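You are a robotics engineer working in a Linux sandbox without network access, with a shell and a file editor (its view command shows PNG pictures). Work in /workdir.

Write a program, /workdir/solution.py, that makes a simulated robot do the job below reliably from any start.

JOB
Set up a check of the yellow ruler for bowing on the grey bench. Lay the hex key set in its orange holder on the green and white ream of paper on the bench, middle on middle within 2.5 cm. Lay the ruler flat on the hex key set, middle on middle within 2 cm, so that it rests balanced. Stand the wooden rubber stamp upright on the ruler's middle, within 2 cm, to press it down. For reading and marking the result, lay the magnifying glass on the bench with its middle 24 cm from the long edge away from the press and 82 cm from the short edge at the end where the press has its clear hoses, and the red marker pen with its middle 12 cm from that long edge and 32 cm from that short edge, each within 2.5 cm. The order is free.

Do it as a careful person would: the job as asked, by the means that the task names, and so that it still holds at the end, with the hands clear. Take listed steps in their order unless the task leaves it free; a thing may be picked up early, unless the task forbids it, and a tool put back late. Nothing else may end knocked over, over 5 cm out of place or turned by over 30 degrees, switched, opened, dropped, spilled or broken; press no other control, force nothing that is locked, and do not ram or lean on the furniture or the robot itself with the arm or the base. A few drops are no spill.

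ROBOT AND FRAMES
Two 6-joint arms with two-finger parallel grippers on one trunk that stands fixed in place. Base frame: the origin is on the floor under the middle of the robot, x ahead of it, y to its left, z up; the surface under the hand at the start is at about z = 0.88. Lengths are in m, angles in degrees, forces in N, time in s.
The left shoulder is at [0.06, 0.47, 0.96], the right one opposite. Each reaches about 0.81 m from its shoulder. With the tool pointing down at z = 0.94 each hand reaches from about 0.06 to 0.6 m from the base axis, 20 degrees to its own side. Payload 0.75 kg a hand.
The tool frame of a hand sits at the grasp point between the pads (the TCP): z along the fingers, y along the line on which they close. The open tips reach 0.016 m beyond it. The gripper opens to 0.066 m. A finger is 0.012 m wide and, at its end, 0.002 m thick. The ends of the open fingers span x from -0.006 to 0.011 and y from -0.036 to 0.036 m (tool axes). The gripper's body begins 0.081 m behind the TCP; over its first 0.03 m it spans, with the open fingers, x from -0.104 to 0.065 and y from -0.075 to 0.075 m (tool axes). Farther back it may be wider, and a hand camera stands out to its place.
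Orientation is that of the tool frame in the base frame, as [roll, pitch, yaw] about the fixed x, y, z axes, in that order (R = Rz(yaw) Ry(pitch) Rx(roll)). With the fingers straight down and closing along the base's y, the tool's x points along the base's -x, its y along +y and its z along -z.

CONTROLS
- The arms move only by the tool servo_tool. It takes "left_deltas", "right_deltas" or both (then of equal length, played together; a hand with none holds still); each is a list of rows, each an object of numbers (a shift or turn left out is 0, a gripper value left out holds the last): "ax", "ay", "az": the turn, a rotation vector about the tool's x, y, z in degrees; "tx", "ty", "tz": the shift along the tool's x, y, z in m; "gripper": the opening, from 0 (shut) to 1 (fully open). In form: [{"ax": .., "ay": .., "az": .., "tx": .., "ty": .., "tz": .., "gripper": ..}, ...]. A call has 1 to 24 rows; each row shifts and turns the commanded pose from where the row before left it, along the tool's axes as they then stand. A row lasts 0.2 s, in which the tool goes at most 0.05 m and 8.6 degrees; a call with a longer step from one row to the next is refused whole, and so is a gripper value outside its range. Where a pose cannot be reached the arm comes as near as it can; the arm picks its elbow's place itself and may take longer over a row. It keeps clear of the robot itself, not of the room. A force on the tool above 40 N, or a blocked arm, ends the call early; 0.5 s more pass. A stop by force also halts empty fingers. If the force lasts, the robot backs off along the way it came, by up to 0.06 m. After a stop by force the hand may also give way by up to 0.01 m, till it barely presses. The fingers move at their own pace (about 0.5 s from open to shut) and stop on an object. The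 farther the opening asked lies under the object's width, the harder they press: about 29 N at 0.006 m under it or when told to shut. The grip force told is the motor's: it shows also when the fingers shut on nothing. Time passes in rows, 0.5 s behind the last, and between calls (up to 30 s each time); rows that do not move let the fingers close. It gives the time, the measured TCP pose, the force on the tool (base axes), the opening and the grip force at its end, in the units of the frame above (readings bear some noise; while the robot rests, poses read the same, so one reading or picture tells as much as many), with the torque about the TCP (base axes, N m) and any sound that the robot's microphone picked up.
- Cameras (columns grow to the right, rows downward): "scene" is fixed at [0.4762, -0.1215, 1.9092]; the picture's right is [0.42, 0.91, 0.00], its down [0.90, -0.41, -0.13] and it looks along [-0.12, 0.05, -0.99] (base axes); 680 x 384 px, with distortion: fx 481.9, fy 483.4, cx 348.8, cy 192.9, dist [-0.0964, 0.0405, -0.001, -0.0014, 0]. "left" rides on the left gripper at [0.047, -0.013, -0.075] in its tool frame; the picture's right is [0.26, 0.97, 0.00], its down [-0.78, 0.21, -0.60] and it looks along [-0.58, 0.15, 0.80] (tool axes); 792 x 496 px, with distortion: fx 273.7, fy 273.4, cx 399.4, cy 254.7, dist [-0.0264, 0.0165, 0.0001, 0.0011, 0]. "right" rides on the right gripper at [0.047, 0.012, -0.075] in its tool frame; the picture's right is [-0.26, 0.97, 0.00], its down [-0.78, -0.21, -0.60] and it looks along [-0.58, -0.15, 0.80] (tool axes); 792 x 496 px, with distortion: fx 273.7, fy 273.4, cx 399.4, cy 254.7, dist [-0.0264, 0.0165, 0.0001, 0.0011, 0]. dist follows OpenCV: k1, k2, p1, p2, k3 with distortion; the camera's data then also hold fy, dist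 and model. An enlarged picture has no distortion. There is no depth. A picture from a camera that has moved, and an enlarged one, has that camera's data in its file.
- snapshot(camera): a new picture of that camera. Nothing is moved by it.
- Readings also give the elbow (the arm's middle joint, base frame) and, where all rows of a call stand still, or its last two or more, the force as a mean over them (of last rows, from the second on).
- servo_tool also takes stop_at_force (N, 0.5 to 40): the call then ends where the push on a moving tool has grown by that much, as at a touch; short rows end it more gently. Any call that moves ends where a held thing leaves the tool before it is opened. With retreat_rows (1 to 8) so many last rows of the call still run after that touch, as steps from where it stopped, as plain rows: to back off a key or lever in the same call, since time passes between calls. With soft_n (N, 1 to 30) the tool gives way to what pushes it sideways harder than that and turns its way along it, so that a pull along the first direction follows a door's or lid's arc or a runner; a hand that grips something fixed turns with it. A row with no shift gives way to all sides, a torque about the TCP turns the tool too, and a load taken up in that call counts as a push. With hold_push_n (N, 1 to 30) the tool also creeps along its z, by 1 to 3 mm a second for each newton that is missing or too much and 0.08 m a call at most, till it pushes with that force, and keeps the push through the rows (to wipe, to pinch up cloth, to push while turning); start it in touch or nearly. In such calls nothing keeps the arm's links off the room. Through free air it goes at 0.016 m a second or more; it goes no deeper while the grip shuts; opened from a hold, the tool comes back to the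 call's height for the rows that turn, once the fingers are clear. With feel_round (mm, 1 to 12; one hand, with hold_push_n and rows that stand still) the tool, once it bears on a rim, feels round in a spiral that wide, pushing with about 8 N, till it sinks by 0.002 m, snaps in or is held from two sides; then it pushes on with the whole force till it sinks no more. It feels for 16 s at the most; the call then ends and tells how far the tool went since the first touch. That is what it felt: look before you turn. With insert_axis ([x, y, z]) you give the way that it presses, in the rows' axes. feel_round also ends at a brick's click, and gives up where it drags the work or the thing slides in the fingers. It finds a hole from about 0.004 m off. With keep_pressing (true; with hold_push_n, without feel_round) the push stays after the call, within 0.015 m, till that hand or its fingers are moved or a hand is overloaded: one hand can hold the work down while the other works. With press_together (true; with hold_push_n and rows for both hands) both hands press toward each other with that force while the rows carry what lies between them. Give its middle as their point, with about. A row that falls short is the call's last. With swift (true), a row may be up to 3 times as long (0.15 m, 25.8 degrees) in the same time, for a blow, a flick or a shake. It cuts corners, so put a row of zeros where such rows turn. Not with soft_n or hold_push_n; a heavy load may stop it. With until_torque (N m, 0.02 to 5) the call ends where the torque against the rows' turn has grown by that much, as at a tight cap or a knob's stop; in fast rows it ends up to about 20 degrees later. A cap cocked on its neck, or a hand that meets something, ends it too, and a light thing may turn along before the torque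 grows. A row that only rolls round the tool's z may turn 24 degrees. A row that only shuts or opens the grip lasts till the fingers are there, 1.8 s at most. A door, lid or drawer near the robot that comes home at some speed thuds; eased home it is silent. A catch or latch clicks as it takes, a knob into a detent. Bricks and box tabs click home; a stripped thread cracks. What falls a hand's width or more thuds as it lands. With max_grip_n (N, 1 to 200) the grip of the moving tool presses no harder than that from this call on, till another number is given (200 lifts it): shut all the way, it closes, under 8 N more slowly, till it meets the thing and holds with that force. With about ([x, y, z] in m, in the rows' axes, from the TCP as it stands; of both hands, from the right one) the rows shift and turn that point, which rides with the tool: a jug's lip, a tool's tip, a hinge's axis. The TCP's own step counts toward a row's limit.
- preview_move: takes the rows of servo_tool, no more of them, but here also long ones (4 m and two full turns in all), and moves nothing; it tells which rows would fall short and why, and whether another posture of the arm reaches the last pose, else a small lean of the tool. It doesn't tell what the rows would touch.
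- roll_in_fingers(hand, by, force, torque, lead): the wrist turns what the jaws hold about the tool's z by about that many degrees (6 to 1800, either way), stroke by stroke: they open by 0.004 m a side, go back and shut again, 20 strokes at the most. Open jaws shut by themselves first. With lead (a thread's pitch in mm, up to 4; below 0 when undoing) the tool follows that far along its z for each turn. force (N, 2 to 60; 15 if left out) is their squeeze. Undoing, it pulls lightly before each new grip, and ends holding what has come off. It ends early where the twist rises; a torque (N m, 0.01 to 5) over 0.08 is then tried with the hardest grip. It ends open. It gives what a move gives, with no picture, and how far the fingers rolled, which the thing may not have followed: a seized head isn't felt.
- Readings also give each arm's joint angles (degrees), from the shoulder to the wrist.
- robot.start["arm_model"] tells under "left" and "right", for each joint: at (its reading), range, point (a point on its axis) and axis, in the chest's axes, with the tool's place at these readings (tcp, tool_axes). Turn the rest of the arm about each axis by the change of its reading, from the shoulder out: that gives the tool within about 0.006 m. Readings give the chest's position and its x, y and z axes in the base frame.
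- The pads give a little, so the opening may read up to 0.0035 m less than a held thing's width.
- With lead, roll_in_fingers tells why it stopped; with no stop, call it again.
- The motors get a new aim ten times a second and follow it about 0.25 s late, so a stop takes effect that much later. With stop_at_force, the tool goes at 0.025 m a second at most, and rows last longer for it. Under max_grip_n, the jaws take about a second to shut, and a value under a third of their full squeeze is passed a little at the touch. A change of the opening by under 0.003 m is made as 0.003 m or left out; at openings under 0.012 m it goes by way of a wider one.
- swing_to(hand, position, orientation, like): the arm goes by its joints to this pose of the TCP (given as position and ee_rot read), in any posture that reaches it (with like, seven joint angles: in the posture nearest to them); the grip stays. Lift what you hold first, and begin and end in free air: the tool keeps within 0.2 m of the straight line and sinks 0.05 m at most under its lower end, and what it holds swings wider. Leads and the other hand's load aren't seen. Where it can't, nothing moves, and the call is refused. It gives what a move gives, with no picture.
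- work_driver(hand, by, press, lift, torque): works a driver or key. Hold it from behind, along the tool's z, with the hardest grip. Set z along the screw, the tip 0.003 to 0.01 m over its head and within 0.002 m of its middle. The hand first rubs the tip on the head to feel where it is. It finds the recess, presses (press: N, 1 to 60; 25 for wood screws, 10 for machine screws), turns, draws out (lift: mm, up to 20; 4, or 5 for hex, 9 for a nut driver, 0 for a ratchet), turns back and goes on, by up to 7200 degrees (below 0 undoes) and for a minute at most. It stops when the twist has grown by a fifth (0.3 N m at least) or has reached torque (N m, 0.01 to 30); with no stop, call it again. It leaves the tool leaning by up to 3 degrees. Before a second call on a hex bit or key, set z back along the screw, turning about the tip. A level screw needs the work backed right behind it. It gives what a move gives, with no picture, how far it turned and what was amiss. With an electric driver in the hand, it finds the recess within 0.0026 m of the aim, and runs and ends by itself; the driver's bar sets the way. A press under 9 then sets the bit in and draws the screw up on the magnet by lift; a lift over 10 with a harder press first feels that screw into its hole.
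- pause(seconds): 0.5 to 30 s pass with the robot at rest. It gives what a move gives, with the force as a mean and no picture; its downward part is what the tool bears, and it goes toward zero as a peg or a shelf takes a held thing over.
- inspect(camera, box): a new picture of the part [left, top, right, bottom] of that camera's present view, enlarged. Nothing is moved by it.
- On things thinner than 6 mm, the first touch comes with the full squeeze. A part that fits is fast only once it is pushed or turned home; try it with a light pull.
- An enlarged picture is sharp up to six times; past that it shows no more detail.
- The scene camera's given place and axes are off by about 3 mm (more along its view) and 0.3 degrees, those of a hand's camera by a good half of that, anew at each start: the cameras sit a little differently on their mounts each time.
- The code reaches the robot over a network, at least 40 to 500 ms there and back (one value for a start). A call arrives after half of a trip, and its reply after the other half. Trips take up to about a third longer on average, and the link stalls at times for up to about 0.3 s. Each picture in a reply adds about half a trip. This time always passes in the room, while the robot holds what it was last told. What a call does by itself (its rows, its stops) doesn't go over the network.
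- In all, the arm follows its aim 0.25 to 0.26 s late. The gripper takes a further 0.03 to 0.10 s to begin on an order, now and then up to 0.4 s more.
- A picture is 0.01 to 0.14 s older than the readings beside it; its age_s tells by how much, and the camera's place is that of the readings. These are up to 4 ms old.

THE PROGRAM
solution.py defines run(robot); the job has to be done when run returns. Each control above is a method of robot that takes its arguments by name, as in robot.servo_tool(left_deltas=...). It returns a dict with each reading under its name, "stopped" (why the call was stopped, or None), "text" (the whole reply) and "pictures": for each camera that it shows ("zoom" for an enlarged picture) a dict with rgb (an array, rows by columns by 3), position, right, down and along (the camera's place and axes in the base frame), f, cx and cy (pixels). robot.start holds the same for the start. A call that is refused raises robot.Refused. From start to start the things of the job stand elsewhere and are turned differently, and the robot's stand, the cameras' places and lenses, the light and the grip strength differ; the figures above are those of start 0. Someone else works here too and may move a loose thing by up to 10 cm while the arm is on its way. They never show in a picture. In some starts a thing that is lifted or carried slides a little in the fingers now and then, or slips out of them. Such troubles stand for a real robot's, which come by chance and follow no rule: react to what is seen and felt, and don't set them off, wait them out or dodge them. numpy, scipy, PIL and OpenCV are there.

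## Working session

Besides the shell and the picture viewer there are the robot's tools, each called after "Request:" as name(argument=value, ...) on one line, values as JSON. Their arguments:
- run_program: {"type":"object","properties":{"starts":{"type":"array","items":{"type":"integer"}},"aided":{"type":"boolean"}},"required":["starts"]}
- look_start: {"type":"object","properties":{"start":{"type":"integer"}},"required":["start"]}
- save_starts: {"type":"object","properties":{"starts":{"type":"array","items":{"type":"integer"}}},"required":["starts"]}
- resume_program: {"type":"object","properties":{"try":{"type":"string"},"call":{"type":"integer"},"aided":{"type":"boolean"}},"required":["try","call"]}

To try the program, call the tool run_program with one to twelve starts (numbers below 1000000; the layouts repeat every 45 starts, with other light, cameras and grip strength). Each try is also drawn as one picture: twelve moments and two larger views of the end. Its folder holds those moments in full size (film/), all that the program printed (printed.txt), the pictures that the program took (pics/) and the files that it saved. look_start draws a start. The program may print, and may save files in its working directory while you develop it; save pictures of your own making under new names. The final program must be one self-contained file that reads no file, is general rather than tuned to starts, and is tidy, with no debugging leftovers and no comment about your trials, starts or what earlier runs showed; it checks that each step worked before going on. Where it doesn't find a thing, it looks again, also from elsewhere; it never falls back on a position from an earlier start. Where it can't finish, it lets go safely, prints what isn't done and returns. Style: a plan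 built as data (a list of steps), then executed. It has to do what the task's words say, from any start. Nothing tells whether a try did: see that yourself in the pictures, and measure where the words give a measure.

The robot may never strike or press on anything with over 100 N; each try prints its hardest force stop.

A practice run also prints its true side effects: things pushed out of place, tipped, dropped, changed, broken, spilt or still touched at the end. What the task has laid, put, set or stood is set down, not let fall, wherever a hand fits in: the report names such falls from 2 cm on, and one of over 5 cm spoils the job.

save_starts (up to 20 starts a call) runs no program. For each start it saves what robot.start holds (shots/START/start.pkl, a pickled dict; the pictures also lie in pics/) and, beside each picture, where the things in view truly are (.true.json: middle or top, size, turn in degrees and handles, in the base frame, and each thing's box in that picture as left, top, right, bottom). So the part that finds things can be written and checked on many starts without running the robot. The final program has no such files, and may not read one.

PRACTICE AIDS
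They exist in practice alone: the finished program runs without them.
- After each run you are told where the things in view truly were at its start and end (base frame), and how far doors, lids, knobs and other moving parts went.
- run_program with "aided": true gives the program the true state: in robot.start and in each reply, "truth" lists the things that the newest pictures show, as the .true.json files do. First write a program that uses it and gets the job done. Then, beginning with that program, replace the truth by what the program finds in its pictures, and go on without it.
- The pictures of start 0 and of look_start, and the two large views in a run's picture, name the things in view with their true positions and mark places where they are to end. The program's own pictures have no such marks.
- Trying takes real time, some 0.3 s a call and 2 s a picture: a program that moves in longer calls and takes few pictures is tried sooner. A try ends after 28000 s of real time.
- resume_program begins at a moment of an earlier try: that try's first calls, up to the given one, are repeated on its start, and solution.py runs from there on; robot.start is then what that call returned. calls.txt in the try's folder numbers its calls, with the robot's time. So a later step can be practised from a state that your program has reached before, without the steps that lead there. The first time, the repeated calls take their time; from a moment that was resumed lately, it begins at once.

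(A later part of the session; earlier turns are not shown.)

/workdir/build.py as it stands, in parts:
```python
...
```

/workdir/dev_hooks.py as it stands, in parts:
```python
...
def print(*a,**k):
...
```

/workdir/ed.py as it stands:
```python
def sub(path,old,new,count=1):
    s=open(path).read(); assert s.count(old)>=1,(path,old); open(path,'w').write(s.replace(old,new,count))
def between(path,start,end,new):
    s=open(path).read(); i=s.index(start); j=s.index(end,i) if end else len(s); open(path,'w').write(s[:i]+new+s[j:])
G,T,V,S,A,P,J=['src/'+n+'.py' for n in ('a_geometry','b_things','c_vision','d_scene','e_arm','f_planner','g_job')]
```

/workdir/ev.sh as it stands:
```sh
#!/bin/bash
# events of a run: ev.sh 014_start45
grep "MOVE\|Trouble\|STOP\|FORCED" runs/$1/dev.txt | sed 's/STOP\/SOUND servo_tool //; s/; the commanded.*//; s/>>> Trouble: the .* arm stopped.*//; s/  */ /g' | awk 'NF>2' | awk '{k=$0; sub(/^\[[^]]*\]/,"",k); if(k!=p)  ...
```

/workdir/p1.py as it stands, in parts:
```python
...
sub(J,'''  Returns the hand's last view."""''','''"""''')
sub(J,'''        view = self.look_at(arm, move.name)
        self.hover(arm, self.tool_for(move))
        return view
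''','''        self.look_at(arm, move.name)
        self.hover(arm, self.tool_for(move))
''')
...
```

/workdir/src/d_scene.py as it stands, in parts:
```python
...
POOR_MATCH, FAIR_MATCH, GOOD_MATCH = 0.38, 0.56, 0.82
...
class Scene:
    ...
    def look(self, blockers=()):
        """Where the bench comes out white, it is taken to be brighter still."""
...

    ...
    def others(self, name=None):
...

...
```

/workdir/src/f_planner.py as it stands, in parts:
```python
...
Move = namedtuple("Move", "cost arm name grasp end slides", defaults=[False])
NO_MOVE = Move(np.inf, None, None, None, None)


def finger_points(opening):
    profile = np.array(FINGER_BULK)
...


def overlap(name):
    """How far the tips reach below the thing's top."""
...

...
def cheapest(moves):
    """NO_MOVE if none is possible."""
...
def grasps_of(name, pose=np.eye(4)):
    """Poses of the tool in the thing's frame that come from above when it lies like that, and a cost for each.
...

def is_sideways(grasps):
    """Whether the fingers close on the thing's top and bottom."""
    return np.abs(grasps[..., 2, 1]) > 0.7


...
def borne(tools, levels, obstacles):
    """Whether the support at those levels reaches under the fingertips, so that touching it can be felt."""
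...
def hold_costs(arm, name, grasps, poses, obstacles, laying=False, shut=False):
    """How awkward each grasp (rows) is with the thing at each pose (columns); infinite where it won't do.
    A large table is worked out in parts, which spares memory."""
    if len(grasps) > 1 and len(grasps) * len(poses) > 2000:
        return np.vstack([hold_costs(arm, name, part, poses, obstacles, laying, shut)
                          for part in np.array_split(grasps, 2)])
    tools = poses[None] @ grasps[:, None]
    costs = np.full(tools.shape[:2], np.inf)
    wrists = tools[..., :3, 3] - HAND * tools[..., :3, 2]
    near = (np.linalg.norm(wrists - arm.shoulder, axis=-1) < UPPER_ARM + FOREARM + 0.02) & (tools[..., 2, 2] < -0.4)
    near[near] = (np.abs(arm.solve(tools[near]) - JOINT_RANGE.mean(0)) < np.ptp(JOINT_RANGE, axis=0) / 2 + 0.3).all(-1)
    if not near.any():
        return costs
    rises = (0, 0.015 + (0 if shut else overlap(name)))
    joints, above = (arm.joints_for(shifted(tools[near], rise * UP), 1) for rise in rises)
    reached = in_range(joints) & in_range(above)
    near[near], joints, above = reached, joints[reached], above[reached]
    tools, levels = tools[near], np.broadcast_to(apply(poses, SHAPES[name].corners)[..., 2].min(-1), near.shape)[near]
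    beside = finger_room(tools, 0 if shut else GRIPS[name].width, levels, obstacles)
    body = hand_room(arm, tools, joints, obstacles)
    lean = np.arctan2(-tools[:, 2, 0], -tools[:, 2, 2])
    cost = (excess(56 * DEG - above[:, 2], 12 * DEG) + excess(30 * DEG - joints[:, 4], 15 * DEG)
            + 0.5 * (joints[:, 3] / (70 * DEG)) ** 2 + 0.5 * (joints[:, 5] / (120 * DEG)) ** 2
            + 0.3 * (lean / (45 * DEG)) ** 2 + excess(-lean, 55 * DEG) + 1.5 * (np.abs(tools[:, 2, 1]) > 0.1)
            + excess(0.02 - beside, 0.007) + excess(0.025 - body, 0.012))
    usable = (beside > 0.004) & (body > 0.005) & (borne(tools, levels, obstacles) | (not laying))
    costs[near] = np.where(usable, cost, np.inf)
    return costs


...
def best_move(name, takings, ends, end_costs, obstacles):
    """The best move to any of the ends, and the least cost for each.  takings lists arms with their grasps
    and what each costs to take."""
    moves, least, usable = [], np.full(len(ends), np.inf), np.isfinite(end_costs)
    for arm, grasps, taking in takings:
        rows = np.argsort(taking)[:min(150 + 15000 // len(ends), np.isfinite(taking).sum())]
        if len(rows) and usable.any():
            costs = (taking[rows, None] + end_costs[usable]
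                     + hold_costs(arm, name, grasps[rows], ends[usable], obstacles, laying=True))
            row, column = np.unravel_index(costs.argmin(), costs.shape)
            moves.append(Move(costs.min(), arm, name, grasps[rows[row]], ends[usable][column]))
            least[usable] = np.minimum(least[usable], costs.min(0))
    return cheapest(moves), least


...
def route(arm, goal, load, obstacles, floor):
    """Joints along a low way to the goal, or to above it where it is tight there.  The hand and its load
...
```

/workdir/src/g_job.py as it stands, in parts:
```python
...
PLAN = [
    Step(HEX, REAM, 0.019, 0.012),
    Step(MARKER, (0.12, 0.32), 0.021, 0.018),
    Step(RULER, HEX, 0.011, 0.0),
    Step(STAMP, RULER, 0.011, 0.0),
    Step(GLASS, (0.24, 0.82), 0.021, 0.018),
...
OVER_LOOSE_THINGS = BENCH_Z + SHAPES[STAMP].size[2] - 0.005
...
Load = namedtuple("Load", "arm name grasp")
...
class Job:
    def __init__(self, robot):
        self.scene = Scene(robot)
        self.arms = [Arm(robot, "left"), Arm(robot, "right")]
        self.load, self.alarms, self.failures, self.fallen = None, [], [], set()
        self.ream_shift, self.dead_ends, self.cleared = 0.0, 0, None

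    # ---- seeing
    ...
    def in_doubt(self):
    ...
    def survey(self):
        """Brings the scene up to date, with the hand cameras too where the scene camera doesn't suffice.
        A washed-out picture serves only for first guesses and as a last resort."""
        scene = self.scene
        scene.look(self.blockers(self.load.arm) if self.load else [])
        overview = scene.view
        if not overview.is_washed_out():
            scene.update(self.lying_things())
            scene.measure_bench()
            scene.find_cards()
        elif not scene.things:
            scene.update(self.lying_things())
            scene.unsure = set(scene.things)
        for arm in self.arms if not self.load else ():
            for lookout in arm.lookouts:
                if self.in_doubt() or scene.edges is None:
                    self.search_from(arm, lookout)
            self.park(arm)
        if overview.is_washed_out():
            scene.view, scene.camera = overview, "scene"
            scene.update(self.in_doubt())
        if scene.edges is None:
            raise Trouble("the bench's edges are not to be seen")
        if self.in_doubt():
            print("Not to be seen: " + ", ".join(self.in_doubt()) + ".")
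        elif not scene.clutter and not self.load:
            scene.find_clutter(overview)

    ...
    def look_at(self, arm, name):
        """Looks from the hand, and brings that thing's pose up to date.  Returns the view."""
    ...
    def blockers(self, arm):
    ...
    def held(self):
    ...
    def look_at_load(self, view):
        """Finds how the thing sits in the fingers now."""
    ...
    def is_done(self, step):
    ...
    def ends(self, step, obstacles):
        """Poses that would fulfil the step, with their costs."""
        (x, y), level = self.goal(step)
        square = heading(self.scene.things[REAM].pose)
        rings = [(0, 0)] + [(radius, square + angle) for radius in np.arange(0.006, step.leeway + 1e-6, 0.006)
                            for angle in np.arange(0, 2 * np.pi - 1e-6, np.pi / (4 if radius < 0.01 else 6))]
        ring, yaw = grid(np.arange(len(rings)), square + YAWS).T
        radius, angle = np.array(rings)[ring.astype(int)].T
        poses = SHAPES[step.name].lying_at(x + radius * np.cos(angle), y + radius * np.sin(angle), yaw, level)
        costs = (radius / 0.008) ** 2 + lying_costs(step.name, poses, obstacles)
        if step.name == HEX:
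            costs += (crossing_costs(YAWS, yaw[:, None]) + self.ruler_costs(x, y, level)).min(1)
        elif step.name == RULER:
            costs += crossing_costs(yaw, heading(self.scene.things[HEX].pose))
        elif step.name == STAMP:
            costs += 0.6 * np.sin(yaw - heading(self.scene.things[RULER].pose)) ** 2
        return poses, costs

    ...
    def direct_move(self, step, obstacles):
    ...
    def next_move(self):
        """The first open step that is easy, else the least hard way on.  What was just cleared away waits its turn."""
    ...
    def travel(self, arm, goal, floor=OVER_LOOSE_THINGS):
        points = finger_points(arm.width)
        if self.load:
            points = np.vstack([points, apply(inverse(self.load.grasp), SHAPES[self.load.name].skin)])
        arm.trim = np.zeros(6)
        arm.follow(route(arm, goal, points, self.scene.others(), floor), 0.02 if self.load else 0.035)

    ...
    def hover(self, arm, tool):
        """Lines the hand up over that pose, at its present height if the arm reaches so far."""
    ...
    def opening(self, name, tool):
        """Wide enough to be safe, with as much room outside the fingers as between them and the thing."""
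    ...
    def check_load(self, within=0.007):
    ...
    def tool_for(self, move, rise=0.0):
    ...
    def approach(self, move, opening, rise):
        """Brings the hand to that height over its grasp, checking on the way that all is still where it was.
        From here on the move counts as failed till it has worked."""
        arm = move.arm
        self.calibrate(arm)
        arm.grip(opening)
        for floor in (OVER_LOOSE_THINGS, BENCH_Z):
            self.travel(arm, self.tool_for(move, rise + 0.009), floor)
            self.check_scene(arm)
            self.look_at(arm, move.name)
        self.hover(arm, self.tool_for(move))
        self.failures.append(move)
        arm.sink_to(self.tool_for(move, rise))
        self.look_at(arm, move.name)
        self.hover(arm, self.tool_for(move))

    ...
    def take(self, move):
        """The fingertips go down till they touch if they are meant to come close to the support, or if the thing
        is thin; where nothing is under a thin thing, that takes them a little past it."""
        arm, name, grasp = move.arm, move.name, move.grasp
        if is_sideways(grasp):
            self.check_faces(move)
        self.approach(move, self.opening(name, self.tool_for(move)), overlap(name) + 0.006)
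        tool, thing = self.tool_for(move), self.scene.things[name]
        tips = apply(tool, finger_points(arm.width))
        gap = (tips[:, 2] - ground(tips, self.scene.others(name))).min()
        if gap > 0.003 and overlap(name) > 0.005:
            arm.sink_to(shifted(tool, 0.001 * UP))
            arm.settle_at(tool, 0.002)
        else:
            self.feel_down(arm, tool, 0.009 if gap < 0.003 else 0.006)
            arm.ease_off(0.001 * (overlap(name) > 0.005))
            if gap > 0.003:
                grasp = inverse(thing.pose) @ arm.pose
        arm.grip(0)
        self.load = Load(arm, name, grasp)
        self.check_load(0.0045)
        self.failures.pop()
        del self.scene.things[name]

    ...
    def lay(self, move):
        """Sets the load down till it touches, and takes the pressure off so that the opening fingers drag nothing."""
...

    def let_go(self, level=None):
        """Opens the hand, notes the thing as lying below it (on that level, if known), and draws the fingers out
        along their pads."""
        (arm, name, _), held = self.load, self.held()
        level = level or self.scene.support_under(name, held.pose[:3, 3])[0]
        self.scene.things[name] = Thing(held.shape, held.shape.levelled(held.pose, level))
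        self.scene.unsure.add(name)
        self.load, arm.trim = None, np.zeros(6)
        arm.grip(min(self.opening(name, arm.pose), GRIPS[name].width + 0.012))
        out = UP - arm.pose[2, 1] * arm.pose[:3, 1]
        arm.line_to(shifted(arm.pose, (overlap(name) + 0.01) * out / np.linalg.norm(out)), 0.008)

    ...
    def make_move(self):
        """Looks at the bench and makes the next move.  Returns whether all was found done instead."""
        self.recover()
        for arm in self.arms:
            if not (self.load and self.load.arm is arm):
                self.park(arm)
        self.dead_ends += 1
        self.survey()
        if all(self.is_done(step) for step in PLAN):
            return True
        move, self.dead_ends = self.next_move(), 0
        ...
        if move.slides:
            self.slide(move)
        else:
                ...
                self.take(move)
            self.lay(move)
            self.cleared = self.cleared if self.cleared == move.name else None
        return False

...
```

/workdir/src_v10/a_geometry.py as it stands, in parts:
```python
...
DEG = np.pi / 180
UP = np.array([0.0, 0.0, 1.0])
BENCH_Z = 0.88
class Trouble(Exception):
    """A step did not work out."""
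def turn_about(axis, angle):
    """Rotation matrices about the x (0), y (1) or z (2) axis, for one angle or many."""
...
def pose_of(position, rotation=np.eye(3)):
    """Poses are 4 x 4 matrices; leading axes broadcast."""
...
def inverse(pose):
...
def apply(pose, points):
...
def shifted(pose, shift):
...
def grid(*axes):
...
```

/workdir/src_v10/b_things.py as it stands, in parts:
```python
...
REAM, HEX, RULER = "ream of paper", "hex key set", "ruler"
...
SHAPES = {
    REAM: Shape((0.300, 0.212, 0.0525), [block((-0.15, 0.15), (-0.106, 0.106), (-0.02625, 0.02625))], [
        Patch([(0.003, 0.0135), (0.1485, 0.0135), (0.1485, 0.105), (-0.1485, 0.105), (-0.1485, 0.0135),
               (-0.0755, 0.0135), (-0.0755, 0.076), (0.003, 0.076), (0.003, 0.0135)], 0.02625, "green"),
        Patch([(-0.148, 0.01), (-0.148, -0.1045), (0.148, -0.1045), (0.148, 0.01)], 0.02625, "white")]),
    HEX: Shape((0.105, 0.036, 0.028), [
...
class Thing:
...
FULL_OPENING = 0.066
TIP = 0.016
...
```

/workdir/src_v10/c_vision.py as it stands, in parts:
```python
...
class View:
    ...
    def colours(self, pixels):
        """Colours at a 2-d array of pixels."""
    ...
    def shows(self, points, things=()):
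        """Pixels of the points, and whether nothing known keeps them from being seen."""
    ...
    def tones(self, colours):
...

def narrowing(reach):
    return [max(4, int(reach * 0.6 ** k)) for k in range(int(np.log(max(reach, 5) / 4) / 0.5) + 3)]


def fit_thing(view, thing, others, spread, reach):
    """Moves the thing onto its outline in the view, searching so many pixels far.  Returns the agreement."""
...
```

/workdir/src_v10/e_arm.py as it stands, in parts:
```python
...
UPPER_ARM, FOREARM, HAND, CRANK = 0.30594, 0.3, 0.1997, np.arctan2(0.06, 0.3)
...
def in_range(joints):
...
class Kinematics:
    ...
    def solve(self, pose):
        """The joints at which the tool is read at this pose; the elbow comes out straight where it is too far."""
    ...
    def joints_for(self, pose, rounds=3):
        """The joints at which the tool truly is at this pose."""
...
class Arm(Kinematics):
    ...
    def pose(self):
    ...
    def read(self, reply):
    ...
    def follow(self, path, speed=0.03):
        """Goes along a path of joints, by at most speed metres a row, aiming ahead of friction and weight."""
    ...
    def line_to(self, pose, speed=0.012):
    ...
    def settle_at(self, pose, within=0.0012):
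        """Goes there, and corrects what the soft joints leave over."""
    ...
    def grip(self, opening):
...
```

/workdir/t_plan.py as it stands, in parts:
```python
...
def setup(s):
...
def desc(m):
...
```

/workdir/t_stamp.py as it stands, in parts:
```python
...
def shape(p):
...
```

View /workdir/pics/m.jpg

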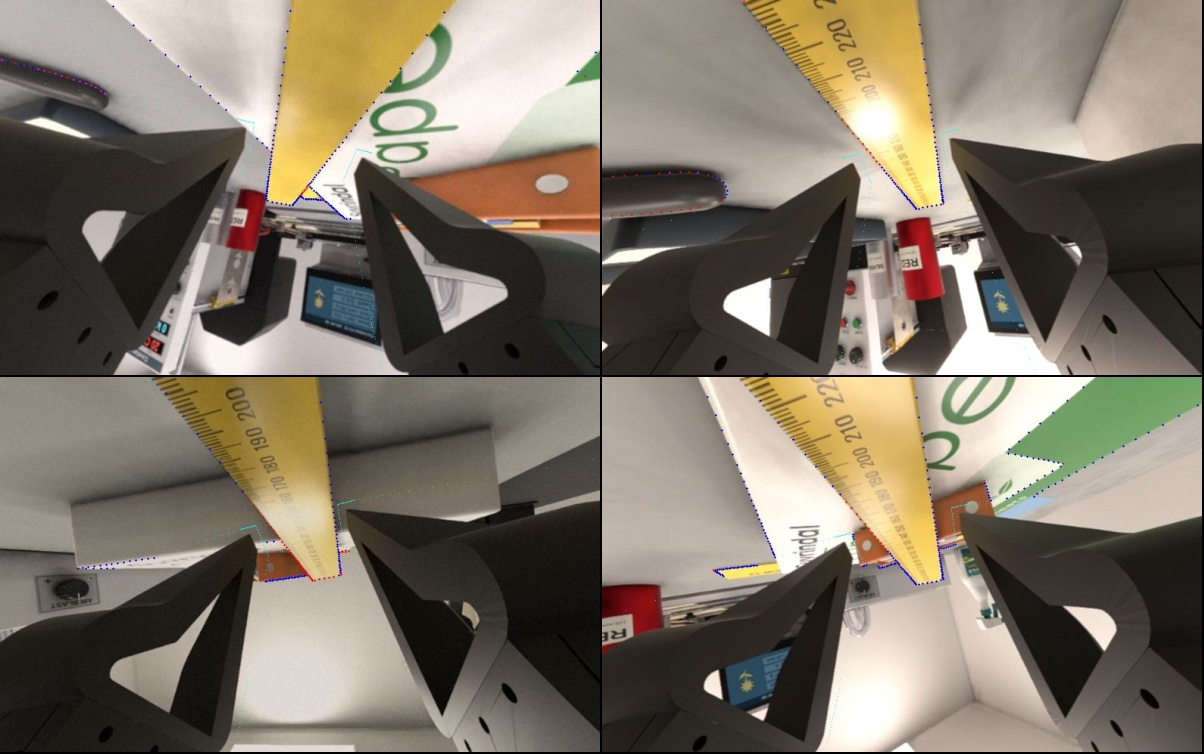

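```bash
cd /workdir && python3 - <<'EOF'
exec(open('ed.py').read())
sub(V,'''def narrowing(reach):''','''def shows_its_back(view, ruler, others):
    """Whether the view shows the ruler from close by, with no line of marks along it."""
    spots = grid(np.linspace(-0.15, 0.15, 500), np.linspace(-0.013, 0.013, 44), [ruler.shape.size[2] / 2])
    spots = apply(ruler.pose, spots).reshape(500, 44, 3)
    pixels, seen = view.shows(spots, others)
    seen &= np.linalg.norm(spots - view.eye, axis=-1) < 0.16
    light = cv2.blur(view.tones(view.colours(pixels))[2], (2, 2))
    marks = cv2.morphologyEx(light, cv2.MORPH_BLACKHAT, np.ones((9, 9)))
    return seen.sum(0).min() > 40 and np.ptp((marks * seen).sum(0) / seen.sum(0)) < 0.03


def narrowing(reach):''')
sub(P,'''NO_MOVE = Move(np.inf, None, None, None, None)
''','''NO_MOVE = Move(np.inf, None, None, None, None)
HANDOVER_HEIGHT = 1.15
TURNED_OVER = pose_of(0 * UP, turn_about(0, np.pi))
''')
sub(P,'''def is_sideways(grasps):''','''def handover_poses():
    """Poses of the ruler on end in the air, with one face toward each arm."""
    x, yaw, tilt = grid((0.3, 0.38), (-115, -90, -65, 65, 90, 115), (-30, 0, 30, 150, 180, 210)).T
    return pose_of(np.c_[x, 0 * x, 0 * x + HANDOVER_HEIGHT],
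                   turn_about(2, yaw * DEG) @ turn_about(0, tilt * DEG) @ turn_about(1, np.pi / 2))


def takeovers(arm, poses):
    """Grasps on the far face of the ruler, and their costs (rows) with it held up at each pose (columns)."""
    grasps, costs = grasps_of(RULER)
    grasps = shifted(grasps, -0.003 * UP)
    return grasps, costs[:, None] + hold_costs(arm, RULER, grasps, poses @ TURNED_OVER, [])


def is_handover(poses):
    return poses[..., 2, 3] >= HANDOVER_HEIGHT


def is_sideways(grasps):''')
sub(P,'''                     + hold_costs(arm, name, grasps[rows], ends[usable], obstacles, laying=True))''','''                     + hold_costs(arm, name, grasps[rows], ends[usable], obstacles, laying=True))''')
sub(P,'''    usable = (beside > 0.004) & (body > 0.005) & (borne(tools, levels, obstacles) | (not laying))
''','''    laying = laying and not is_handover(poses).any()
    usable = (beside > 0.004) & (body > 0.005) & (borne(tools, levels, obstacles) | (not laying))
''')
sub(J,'''        self.ream_shift, self.dead_ends, self.cleared = 0.0, 0, None
''','''        self.ream_shift, self.dead_ends, self.cleared, self.ruler_face_down = 0.0, 0, None, False
''')
sub(J,'''                if self.in_doubt() or scene.edges is None:
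''','''                if self.in_doubt() or scene.edges is None or (self.ruler_face_down and not arm.calibrated):
''')
sub(J,'''        """Poses that would fulfil the step, with their costs."""
''','''        """Poses that would fulfil the step, with their costs.  A ruler that is face down has to change hands first."""
        if step.name == RULER and self.ruler_face_down:
            poses = handover_poses()
            return poses, np.min([takeovers(arm, poses)[1].min(0) for arm in self.arms], 0)
''')
sub(J,'''        points = finger_points(arm.width)
        if self.load:
''','''        points = finger_points(arm.width)
        if self.load and self.load.arm is arm:
''')
sub(J,'''        arm.follow(route(arm, goal, points, self.scene.others(), floor), 0.02 if self.load else 0.035)''','''        arm.follow(route(arm, goal, points, self.scene.others(), floor), 0.02 if self.load else 0.035)''')
sub(J,'''        From here on the move counts as failed till it has worked."""''','''        From here on the move counts as failed till it has worked.  Returns the last view."""''')
sub(J,'''        self.look_at(arm, move.name)
        self.hover(arm, self.tool_for(move))

    def feel_down''','''        view = self.look_at(arm, move.name)
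        self.hover(arm, self.tool_for(move))
        return view

    def feel_down''')
sub(J,'''        self.approach(move, self.opening(name, self.tool_for(move)), overlap(name) + 0.006)
        tool, thing = self.tool_for(move), self.scene.things[name]
''','''        view = self.approach(move, self.opening(name, self.tool_for(move)), overlap(name) + 0.006)
        tool, thing = self.tool_for(move), self.scene.things[name]
        if name == RULER and shows_its_back(view, thing, self.scene.others(name)) != self.ruler_face_down:
            self.ruler_face_down = not self.ruler_face_down
            raise Trouble(f"the {name} lies the other way up")
''')
sub(J,'''    def let_go(self, level=None):''','''    def hand_over(self, move):
        """Turns the ruler over: one hand holds it up, and the other takes it from the far side."""
        giver, taker = sorted(self.arms, key=lambda arm: arm is not move.arm)
        self.travel(giver, move.end @ self.load.grasp)
        self.check_load()
        self.look_at_load(self.look(giver))
        grasps, costs = takeovers(taker, self.held().pose[None])
        gaps = np.abs(apply(grasps, TIP * UP[None]) - apply(self.load.grasp, TIP * UP[None]))[:, 0, 0]
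        costs = np.where(gaps > 0.038, costs[:, 0], np.inf)
        if np.isinf(costs.min()):
            raise Trouble(f"the {taker.hand} hand can't reach the {RULER}")
        ruler, grasp = Thing(SHAPES[RULER], self.held().pose @ TURNED_OVER), grasps[costs.argmin()]
        taker.grip(FULL_OPENING)
        self.travel(taker, ruler.pose @ shifted(grasp, 0.05 * UP))
        for distance in (0.028, 0.012, 0.0):
            view = self.look(taker)
            view.blockers.pop()
            if fit_thing(view, ruler, [], np.diag([0.008] * 3 + [0.05] * 3) ** 2, 40) < POOR_MATCH:
                raise Trouble(f"the {taker.hand} camera doesn't show the {RULER}")
            taker.settle_at(ruler.pose @ shifted(grasp, distance * UP), 0.002)
        held, self.load = self.load, Load(taker, RULER, grasp)
        try:
            taker.grip(0)
            self.check_load(0.0045)
        except Trouble:
            self.load = held
            taker.grip(FULL_OPENING)
            raise
        self.ruler_face_down = False
        giver.grip(FULL_OPENING)
        giver.line_to(giver.pose @ pose_of(-0.05 * UP))

    def let_go(self, level=None):''')
sub(J,'''            self.lay(move)
            self.cleared =''','''            (self.hand_over if is_handover(move.end) else self.lay)(move)
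            self.cleared =''')
EOF
cat t_plan.py | head -40
```

```text
from lib import *
import json,pickle,sys,time
class R0:
    start={h+k:v for h in('left','right') for k,v in(('_position',[.1,.28 if h=='left' else -.28,1.12]),('_ee_rot',[180,0,180]),('_width',.066))}
def setup(s):
    tr=json.load(open(f'shots/{s}/pics/000_scene.true.json'))['things']; b=[t for t in tr if t['name']=='layout bench'][0]['top']
    J=Job(R0()); S=J.scene; S.things=true_things(tr); S.edges=np.array([(-1,0,.35-b[0]),(0,1,b[1]+.8)])
    S.clutter=[Thing(Shape((0,0,0),[block((-.12,.12),(-.1625,.1625),(0,.032))]),pose_of((b[0]+.045,b[1]-.165,.88)))]
    for a in J.arms: a.joints=a.solve(a.rest_pose)
    return J
def desc(m):
    lean=np.arctan2(-m.grasp[2,0],-m.grasp[2,2])/DEG
    return f"{m.name[:3]}/{m.arm.hand[0]} c{m.cost:.1f} l{lean:.0f}{'r' if abs(m.grasp[2,1])>.1 else ''} s{m.grasp[0,3]*1e3:.0f}"
def sim(J):
    o=''
    for k in range(10):
        if all(J.is_done(st) for st in PLAN): return o
        try:
            m=J.next_move()
            if m.slides:
                o+='SLIDE '+desc(m)+str(((m.end-J.scene.things[m.name].pose)[:2,3]*1e3).round())+' | '; J.ream_shift+=.02*(m.name==REAM); J.scene.things[m.name]=Thing(SHAPES[m.name],m.end); continue
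            st=[x for x in PLAN if x.name==m.name][0]; off=np.linalg.norm(m.end[:2,3]-J.goal(st)[0])
            o+=desc(m)+(f' o{off*1e3:.0f}' if off>.001 else '')+' | '
            a=m.arm; T=J.scene.things; fp=finger_points(.05)
            route(a,shifted(T[m.name].pose@m.grasp,(overlap(m.name)+.015)*UP),fp,J.scene.others(),OVER_LOOSE_THINGS)
            a.joints=a.joints_for(T[m.name].pose@m.grasp); del T[m.name]
            route(a,shifted(m.end@m.grasp,.018*UP),np.vstack([fp,apply(inverse(m.grasp),SHAPES[m.name].skin)]),J.scene.others(),BENCH_Z)
            T[m.name]=Thing(SHAPES[m.name],m.end); a.joints=a.joints_for(shifted(m.end@m.grasp,(overlap(m.name)+.008)*UP))
            route(a,a.rest_pose,fp,J.scene.others(),OVER_LOOSE_THINGS); a.joints=a.solve(a.rest_pose)
        except Trouble as e: return o+' !!! '+str(e)
    return o+' !!! loop'
if __name__=='__main__':
    for s in eval(sys.argv[1]):
        t0=time.time(); o=sim(setup(s))
        if len(sys.argv)<3: o=' |'.join(p for p in o.split(' |') if '!' in p or 'SLI' in p or ' c' in p and float(p.split(' c')[1].split()[0])>3.5)
        print(s,o,round(time.time()-t0),flush=True)
```

```bash
cd /workdir && cat > t_flip.py <<'EOF'
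from t_plan import *
def flip(J):
    o=''; T=J.scene.things; fp=finger_points(.05); st=[x for x in PLAN if x.name==RULER][0]
    for k in range(8):
        if J.is_done(st) and not J.ruler_face_down: return o
        try:
            m=J.next_move(); a=m.arm; o+=('SLIDE ' if m.slides else '')+desc(m)
            if m.slides: T[m.name]=Thing(SHAPES[m.name],m.end); continue
            if not J.load: a.joints=a.joints_for(T[m.name].pose@m.grasp); del T[m.name]
            pts=np.vstack([fp,apply(inverse(m.grasp),SHAPES[m.name].skin)])
            if is_handover(m.end):
                p=route(a,m.end@m.grasp,pts,J.scene.others(),OVER_LOOSE_THINGS); a.joints=p[-1]
                b=[x for x in J.arms if x is not a][0]; g,c=takeovers(b,m.end[None])
                gaps=np.abs(apply(g,TIP*UP[None])-apply(m.grasp,TIP*UP[None]))[:,0,0]; c=np.where(gaps>.038,c[:,0],np.inf); gr=g[c.argmin()]
                R=m.end@TURNED_OVER; q=route(b,R@shifted(gr,.05*UP),fp,J.scene.others(),OVER_LOOSE_THINGS); b.joints=b.joints_for(R@gr)
                o+=f' HAND {(m.end[:3,3]*1e3).round()} x{m.end[:3,0].round(1)} q{(a.joints/DEG).round()} ok{in_range(p).all():d} -> {desc(Move(c.min(),b,RULER,gr,None))} q{(b.joints/DEG).round()} ok{in_range(q).all():d} | '
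                J.load=Load(b,RULER,gr); J.ruler_face_down=False; a.joints=a.solve(a.rest_pose)
                aside=(b.pose[:3,3]+(0.4,b.shoulder[1],b.pose[2,3]))/2
                b.joints=route(b,pose_of(aside,b.pose[:3,:3]),np.vstack([fp,apply(inverse(gr),SHAPES[RULER].skin)]),J.scene.others(),BENCH_Z)[-1]
            else:
                p=route(a,shifted(m.end@m.grasp,.018*UP),pts,J.scene.others(),BENCH_Z); o+=f' z{m.end[2,3]:.2f} ok{in_range(p).all():d} | '
                T[m.name]=Thing(SHAPES[m.name],m.end); a.joints=a.solve(a.rest_pose); J.load=None
        except Trouble as e: return o+' !!! '+str(e)
    return o+' !!! loop'
np.set_printoptions(precision=1)
for s in eval(sys.argv[1]):
    J=setup(s); T=J.scene.things
    for st in (PLAN[0],PLAN[1],PLAN[4]):
        for k in range(4):
            if J.is_done(st): break
            m=cheapest([J.direct_move(st,J.scene.others(st.name))]); 
            if m is NO_MOVE: break
            T[st.name]=Thing(SHAPES[st.name],m.end)
    J.ruler_face_down=True; t0=time.time(); print(s,flip(J),round(time.time()-t0),flush=True)
EOF
timeout 550 python3 t_flip.py 'range(0,35,3)' 2>&1 | cut -c1-330
```

```text
0 rul/r c3.9 l-30 s-50 HAND [ 300.    0. 1150.] x[-0. -0. -1.] q[62. -3. 84.  4. 39. -5.] ok1 -> rul/l c0.8 l-38 s-6 q[-45.  18.  63. -49.  80.  70.] ok1 | rul/l c1.4 l-38 s-6 z0.96 ok1 |  0
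3 rul/r c4.0 l-30 s-50 HAND [ 300.    0. 1150.] x[-0. -0. -1.] q[62. -3. 84.  4. 39. -5.] ok1 -> rul/l c0.8 l-38 s-6 q[-45.  18.  63. -49.  80.  70.] ok1 | rul/l c8.0 l-38 s-6 z0.93 ok1 | rul/r c2.8 l38 s18 z0.96 ok1 |  1
6 rul/r c2.0 l-30 s5 HAND [ 300.    0. 1150.] x[ 0. -0.  1.] q[62. -4. 93.  5. 31. -6.] ok1 -> rul/l c2.5 l-38 s-39 q[-45.  17.  73. -51.  74.  77.] ok1 | rul/l c2.6 l-38 s-39 z0.96 ok1 |  0
9 rul/r c2.4 l-30 s-5 HAND [ 300.    0. 1150.] x[-0. -0. -1.] q[62. -4. 95.  6. 28. -7.] ok1 -> rul/l c2.5 l-38 s39 q[-45.  17.  73. -51.  74.  77.] ok1 | rul/l c8.5 l-38 s39 z0.88 ok1 | rul/l c2.8 l38 s18 z0.96 ok1 |  1
12 rul/r c1.9 l-30 s5 HAND [ 300.    0. 1150.] x[ 0. -0.  1.] q[62. -4. 92.  5. 32. -6.] ok1 -> rul/l c2.5 l-38 s-39 q[-45.  17.  73. -51.  74.  77.] ok1 | rul/l c6.6 l-38 s-39 z0.88 ok1 | rul/r c0.9 l38 s3 z0.96 ok1 |  1
15 rul/r c4.0 l-30 s5 HAND [ 300.    0. 1150.] x[ 0. -0.  1.] q[62. -4. 94.  6. 30. -6.] ok1 -> rul/l c2.5 l-38 s-39 q[-45.  17.  73. -51.  74.  77.] ok1 | rul/l c6.6 l-38 s-39 z0.96 ok0 |  1
18 rul/r c3.1 l-30 s-35 HAND [ 300.    0. 1150.] x[-0. -0. -1.] q[62. -3. 88.  5. 36. -5.] ok1 -> rul/l c1.0 l-38 s9 q[-45.  17.  66. -49.  78.  72.] ok1 | rul/l c2.9 l-38 s9 z0.96 ok1 |  0
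21 rul/r c2.0 l-30 s5 HAND [ 300.    0. 1150.] x[ 0. -0.  1.] q[62. -4. 94.  6. 30. -6.] ok1 -> rul/l c2.5 l-38 s-39 q[-45.  17.  73. -51.  74.  77.] ok1 | rul/l c4.1 l-38 s-39 z0.96 ok1 |  0
24 rul/r c8.8 l-30 s-95 HAND [ 300.    0. 1150.] x[-0. -0. -1.] q[62. -1. 72.  4. 49. -4.] ok1 -> rul/l c0.8 l-38 s-6 q[-45.  18.  63. -49.  80.  70.] ok1 | rul/l c2.2 l-38 s-6 z0.96 ok1 |  1
27 rul/r c2.1 l-30 s5 HAND [ 300.    0. 1150.] x[ 0. -0.  1.] q[62. -4. 94.  6. 30. -6.] ok1 -> rul/l c2.5 l-38 s-39 q[-45.  17.  73. -51.  74.  77.] ok1 | rul/l c4.1 l-38 s-39 z0.96 ok1 |  0
30 rul/r c2.4 l-30 s-20 HAND [ 300.    0. 1150.] x[-0. -0. -1.] q[62. -4. 92.  5. 32. -6.] ok1 -> rul/l c1.6 l-38 s24 q[-45.  17.  70. -50.  76.  74.] ok1 | rul/l c7.9 l-38 s24 z0.93 ok1 | rul/r c1.2 l30 s31 z0.96 ok1 |  1
33 SLIDE rul/r c9.2 l20 s0rul/r c2.5 l-30 s-5 HAND [ 300.    0. 1150.] x[-0. -0. -1.] q[62. -4. 95.  6. 28. -7.] ok1 -> rul/l c2.5 l-38 s39 q[-45.  17.  73. -51.  74.  77.] ok1 | rul/l c6.0 l-38 s39 z0.96 ok1 |  2
```

```bash
cd /workdir && python3 build.py dev
```

```text
2086 lines
```

Request:
resume_program(try="047_start304", call=147)

```text
start 304: the program ran to its end; ended at 646 s after 393 calls; force stops 0; side effects: none; picture: runs/048_start304/film.png
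truly, at the start (base frame, m): hex key set middle [0.433, 0.143, 0.894], turned -180.0 degrees; ream of paper middle [0.467, -0.106, 0.906], turned -4.0 degrees; ruler middle [0.371, -0.284, 0.881], turned -180.0 degrees; rubber stamp middle [0.394, -0.401, 0.919], turned -180.0 degrees; magnifying glass middle [0.346, -0.54, 0.889], turned -180.0 degrees; layout bench top [0.57, -0.38, 0.88], turned -180.0 degrees; marker pen middle [0.393, 0.28, 0.889], turned -180.0 degrees; blank blue card middle [0.62, 0.145, 0.88], its own corners [[0.52, 0.297, 0.88], [0.51, 0.0, 0.88], [0.72, -0.007, 0.88], [0.73, 0.29, 0.88]], 100% lying open; spray bottle middle [0.82, 0.355, 1.015], turned -90.0 degrees
truly, at the end (base frame, m): hex key set middle [0.468, -0.104, 0.946], turned 125.0 degrees; ream of paper middle [0.468, -0.105, 0.906], turned -4.0 degrees; ruler middle [0.466, -0.105, 0.961], turned 45.0 degrees; rubber stamp middle [0.468, -0.104, 1.002], turned -146.0 degrees; magnifying glass middle [0.457, -0.402, 0.889], turned 86.0 degrees; layout bench top [0.57, -0.38, 0.88], turned -180.0 degrees; marker pen middle [0.344, 0.095, 0.889], turned 126.0 degrees
truly, parts that move: spray bottle trigger turns from 0 (shut) to 20 (open) degrees: -0 at the start, -0 to -0 on the way, -0 at the end; air blast knob turns from -120 (shut) to 120 (open) degrees: 0 at the start, 0 to 0 on the way, 0 at the end
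Trouble: the ruler lies the other way up.
Trouble: the right arm stopped in row 6 (right hand): the held thing left the tool; the co
All is done.
```

```bash
cd /workdir && ./ev.sh 048_start304; n=$(grep -n "other way up" runs/048_start304/dev.txt | head -1 | cut -d: -f1); sed -n "$((n+1)),$((n+85))p" runs/048_start304/dev.txt | grep -v " line " | cut -c1-200
```

```text
[10 t185] MOVE ruler right cost 0.1 lean 15 up 1 roll 0 s 3 to [ 467.5 -111.7 962. ] yaw 46
[24 t208] >>> Trouble: the ruler lies the other way up.
[38 t228] MOVE ruler right cost 2.7 lean -30 up 0 roll 0 s -5 to [ 300. 0. 1150.] yaw -115
[85 t295] MOVE ruler left cost 12.4 lean -38 up 1 roll 0 s 39 to [520. 250. 881.5] yaw -140
[127 t337] MOVE magnifying glass right cost 2.8 lean 15 up 1 roll 0 s 9 to [ 457.8 -407.6 889. ] yaw -94
[184 t407] MOVE ruler left cost 5.5 lean 38 up 1 roll 0 s 18 to [ 360. -150. 934.] yaw 120
[248 t477] MOVE ruler right cost 0.6 lean 15 up 1 roll 0 s -3 to [ 467.4 -111.8 962. ] yaw -134
[273 t512] stopped in row 6 (right hand): the held thing left the tool
[292 t522] MOVE ruler right cost 0.6 lean 15 up 1 roll 0 s -3 to [ 467.8 -111.5 962. ] yaw -134
[345 t588] MOVE rubber stamp right cost 0.2 lean 23 up 1 roll 0 s -0 to [ 465.6 -112. 1002.5] yaw 36
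[26 t215]   travelled right off [ 0.6  0.6 -1.6 -0.3 -0.2  0.1] q [ 79. -28. 105.  -3. 105.   9.]
[35 t222]   travelled left off [-0.9  0.5  1.  -0.1 -0.3 -0. ] q [-48.  20.  55.  -4. 114. -24.]
[36 t222]     mount [-0.4  1.2  0.5]
[36 t222]   look v8 reach 60 share 1.00 moved [ -1.1 -11.7  -2.    2.   -3.    1.9] sd [1.9 3.4 2.8 0.6 0.4 0.2] grey [154. 157. 161.]
[37 t228]   travelled left off [-0.4 -1.  -0.8  0.2  0.1  0. ] q [-76. -31. 108.  -3. 104.  -5.]
[38 t228] survey v9  rea:0.467,-0.112,0.880,176 hex:0.467,-0.112,0.932,125 rul:0.443,-0.211,0.932,21 rub:0.395,-0.406,0.880,0 mag:0.349,-0.545,0.880,-0 mar:0.343,0.086,0.880,-55
[38 t228]    miss {'hex': 1, 'mar': 3, 'rul': 102, 'mag': 174}
[38 t228] MOVE ruler right cost 2.7 lean -30 up 0 roll 0 s -5 to [ 300.    0. 1150.] yaw -115
[38 t228] >>> The right hand carries the ruler.
[39 t230]     grip 56.0 -> 56.3 f 0.0 moved [-0.1 -0.4 -1.3  0.1  0.1 -0.1]
[41 t240]   travelled right off [ 0.7  0.2 24.9  0.1 -0.1 -0.2] q [  39.    5.  103.  -14.   46. -156.]
[42 t240]     check v10 {'rea': 0.9, 'hex': 0.85, 'rul': 1.0, 'rub': 1.0, 'mag': 1.0, 'mar': 0.98}
[43 t240]   look v11 reach 40 share 0.98 moved [-2.2 -0.9  2.   0.1  0.1  0.3] sd [0.9 0.5 0.5 0.2 0.3 0.1] grey [119. 125. 124.]
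[43 t240]     shares {'rea': 0.98, 'hex': 0.95, 'rul': 1.0, 'mar': 0.93} target moved [-0.3 -0.1  0. ]
[44 t242]   travelled right off [-0.4 -0.1  9.1  0.5 -0.2  0.1] q [  38.    6.  105.  -14.   42. -155.]
[45 t242]     check v12 {'rea': 0.92, 'hex': 0.85, 'rul': 1.0, 'rub': 1.0, 'mag': 1.0, 'mar': 0.98}
[46 t242]   look v13 reach 20 share 0.98 moved [-0.1  0.1 -0.2 -0.  -0.   0. ] sd [0.7 0.4 0.5 0.1 0.2 0.1] grey [115. 120. 120.]
[46 t242]     shares {'rea': 0.97, 'hex': 1.0, 'rul': 1.0, 'mar': 0.9} target moved [ 0. -0. -0.]
[47 t243]     settled in 1 [ 0.2 -0.2 -0.1  0.   0.   0.1] trim [0. 0. 0. 0. 0. 0.]
[50 t245]   look v14 reach 20 share 1.00 moved [-0.4 -0.1  0.1  0.1 -0.  -0.1] sd [0.7 0.5 0.5 0.2 0.2 0.1] grey [108. 113. 113.]
[50 t245]     shares {'rea': 1.0, 'hex': 1.0, 'rul': 1.0} target moved [ 0. -0.  0.]
[51 t247]     settled in 1 [ 0.4  0.3  0.2 -0.1 -0.1  0. ] trim [0. 0. 0. 0. 0. 0.]
[53 t249]     settled in 1 [ 0.6 -0.1  0.4 -0.1 -0.1 -0.1] trim [0. 0. 0. 0. 0. 0.]
[59 t255]     touch z [9.3 6.8 5.5 3.8 3.3 3.4 3.1] xy [0.9 0.5]
[61 t257]     grip 0.0 -> 33.1 f 23.2 moved [-0.2  1.3  0.4  0.2  0.   0.3]
[63 t267]   travelled right off [ 0.7 -0.3  0.2  0.1 -0.1 -0.2] q [63. -2. 94.  3. 30. -5.]
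[64 t267]   look v15 reach 25 share 0.98 moved [-2.4  0.1 -0.5  0.2  0.3  0.3] sd [2.2 2.1 3.1 0.2 0.3 0.3] grey [189. 199. 200.]
[64 t267]     load v16 share 0.8181818181818182 change in tool axes [-2.7 -0.6  2.6 -0.  -0.3 -0. ] width 33.1
[65 t269]     grip 66.0 -> 65.8 f 0.1 moved [-0.3 -2.9  1.1 -0.4 -0.4  0.1]
[67 t275]   travelled left off [-0.5  0.5  0.6 -0.1 -0.1 -0. ] q [-37.  12.  79. -55.  80.  84.]
[68 t275]   look v17 reach 43 share 0.97 moved [-3.2 -3.4 -0.6  1.  -0.8 -0.2] sd [1.1 0.8 1.2 0.1 0.2 0.1] grey [141. 146. 148.]
[69 t277]     settled in 1 [ 0.   0.8  1.6  0.  -0.2 -0.1] trim [0. 0. 0. 0. 0. 0.]
[70 t277]   look v18 reach 20 share 0.96 moved [-0.1 -0.1 -0.1  0.  -0.1  0. ] sd [0.9 0.7 1.  0.1 0.2 0.1] grey [159. 163. 166.]
[71 t278]     settled in 1 [ 0.1  0.4  1.8 -0.2  0.  -0.2] trim [0. 0. 0. 0. 0. 0.]
[72 t278]   look v19 reach 20 share 0.97 moved [ 0.1 -0.2 -0.3 -0.  -0.  -0. ] sd [0.9 0.7 1.  0.1 0.2 0.1] grey [164. 168. 171.]
[73 t280]     settled in 1 [-0.2  0.1  1.2 -0.6  0.1 -0.2] trim [0. 0. 0. 0. 0. 0.]
[74 t281]     grip 0.0 -> 33.1 f 23.2 moved [ 0.8 -0.7  0.6  0.2 -0.2  0.1]
[75 t282]     grip 66.0 -> 66.1 f 0.1 moved [-0.8 -0.   5.1  0.6 -0.3  0.1]
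[77 t289]   travelled left off [ 0.4  0.2 -1.4  0.1  0.2  0. ] q [-11.   2.  92. -55.  98. 102.]
[78 t294]   travelled right off [-0.5  0.2  1.1  0.2  0.   0.2] q [ 78. -28. 105.  -2. 105.   9.]
[85 t295] survey v20  rea:0.467,-0.112,0.880,176 hex:0.467,-0.112,0.932,125 rub:0.395,-0.406,0.880,0 mag:0.349,-0.545,0.880,-0 mar:0.343,0.086,0.880,-55
[85 t295]    miss {'hex': 1, 'mar': 3, 'mag': 174}
[85 t295] MOVE ruler left cost 12.4 lean -38 up 1 roll 0 s 39 to [520.  250.  881.5] yaw -140
[85 t295] >>> The left hand carries the ruler.
[87 t306]   travelled left off [-0.3 -0.4  6.1 -0.  -0.1 -0.1] q [-16.  44.  56. -35. 101. -55.]
[88 t306]     check v21 {'rea': 0.92, 'hex': 0.85, 'rub': 1.0, 'mag': 1.0, 'mar': 0.98}
[89 t306]   look v22 reach 46 share 0.35 moved [-2.6  0.7 -0.7  0.1  0.1 -0.1] sd [2.1 4.8 4.8 0.7 0.6 0.5] grey [176. 180. 183.]
[89 t306]     shares {} target moved 
[89 t306]     load v23 share 0.8461538461538461 change in tool axes [-0.5  0.   0.4 -0.   0.6  0.1] width 33.1
[90 t308]     settled in 1 [-0.2 -0.1 -1.  -0.1  0.2 -0.1] trim [0. 0. 0. 0. 0. 0.]
[93 t310]   look v24 reach 49 share 0.38 moved [-2.  -1.8 -1.5  0.1  0.1 -0.2] sd [1.8 3.3 4.7 0.6 0.6 0.4] grey [183. 187. 191.]
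[93 t310]     shares {} target moved 
[93 t310]     load v25 share 0.8461538461538461 change in tool axes [-0.  -0.   0.   0.   0.1 -0. ] width 33.1
[95 t312]     settled in 2 [ 0.7 -0.4 -0.1 -0.1 -0.1  0.1] trim [-0.1 -1.1 -0.8  0.2 -0.1 -0.1]
[98 t315]     settled in 2 [-0.   0.1  0.5  0.1 -0.1  0. ] trim [ 0.1 -0.2  0.5  0.7 -1.5 -0. ]
[107 t324]     touch z [12.1 10.9  9.3  8.2  6.3  3.4  1.7 -0.2 -1.4 -1.4] xy [0.2 0.3]
[109 t326]     grip 46.0 -> 46.1 f 0.1 moved [ 0.  -0.2  1.4 -0.1 -0.2  0. ]
[112 t336]   travelled left off [ 0.1 -0.5 -0.4  0.3  0.1  0.1] q [-75. -31. 108.  -4. 104.  -5.]
[127 t337] survey v26  rea:0.467,-0.112,0.880,176 hex:0.467,-0.112,0.932,125 rub:0.395,-0.406,0.880,0 mag:0.349,-0.545,0.880,-0 mar:0.343,0.086,0.880,-55 rul:0.518,0.247,0.880,-140
[127 t337]    miss {'hex': 1, 'mar': 3, 'rul': 362, 'mag': 174}
[127 t337] MOVE magnifying glass right cost 2.8 lean 15 up 1 roll 0 s 9 to [ 457.8 -407.6  889. ] yaw -94
[127 t337] >>> The right hand carries the magnifying glass.
[128 t343]     grip 40.0 -> 40.0 f 0.2 moved [-0.4 -1.6 -0.8  0.5  0.1  0.4]
[130 t350]   travelled right off [-0.5 -0.2 64.7  0.1  0.2 -0.1] q [-15. -16. 121.   2.  63. -16.]
[131 t350]     check v27 {'rea': 0.93, 'hex': 0.85, 'rub': 1.0, 'mag': 1.0, 'mar': 0.98, 'rul': 0.95}
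[132 t350]   look v28 reach 32 share 0.99 moved [ 0.7 -3.5  0.6 -0.3  0.1  0.1] sd [1.1 1.3 1.2 0.4 0.4 0.2] grey [143. 149. 148.]
[132 t350]     shares {'rub': 0.98, 'mag': 1.0} target moved [-0.2 -0.1  0.1]
[133 t352]   travelled right off [-0.7 -0.   0.4  0.1  0.1  0.2] q [-14. -11. 130.   3.  49. -17.]
```

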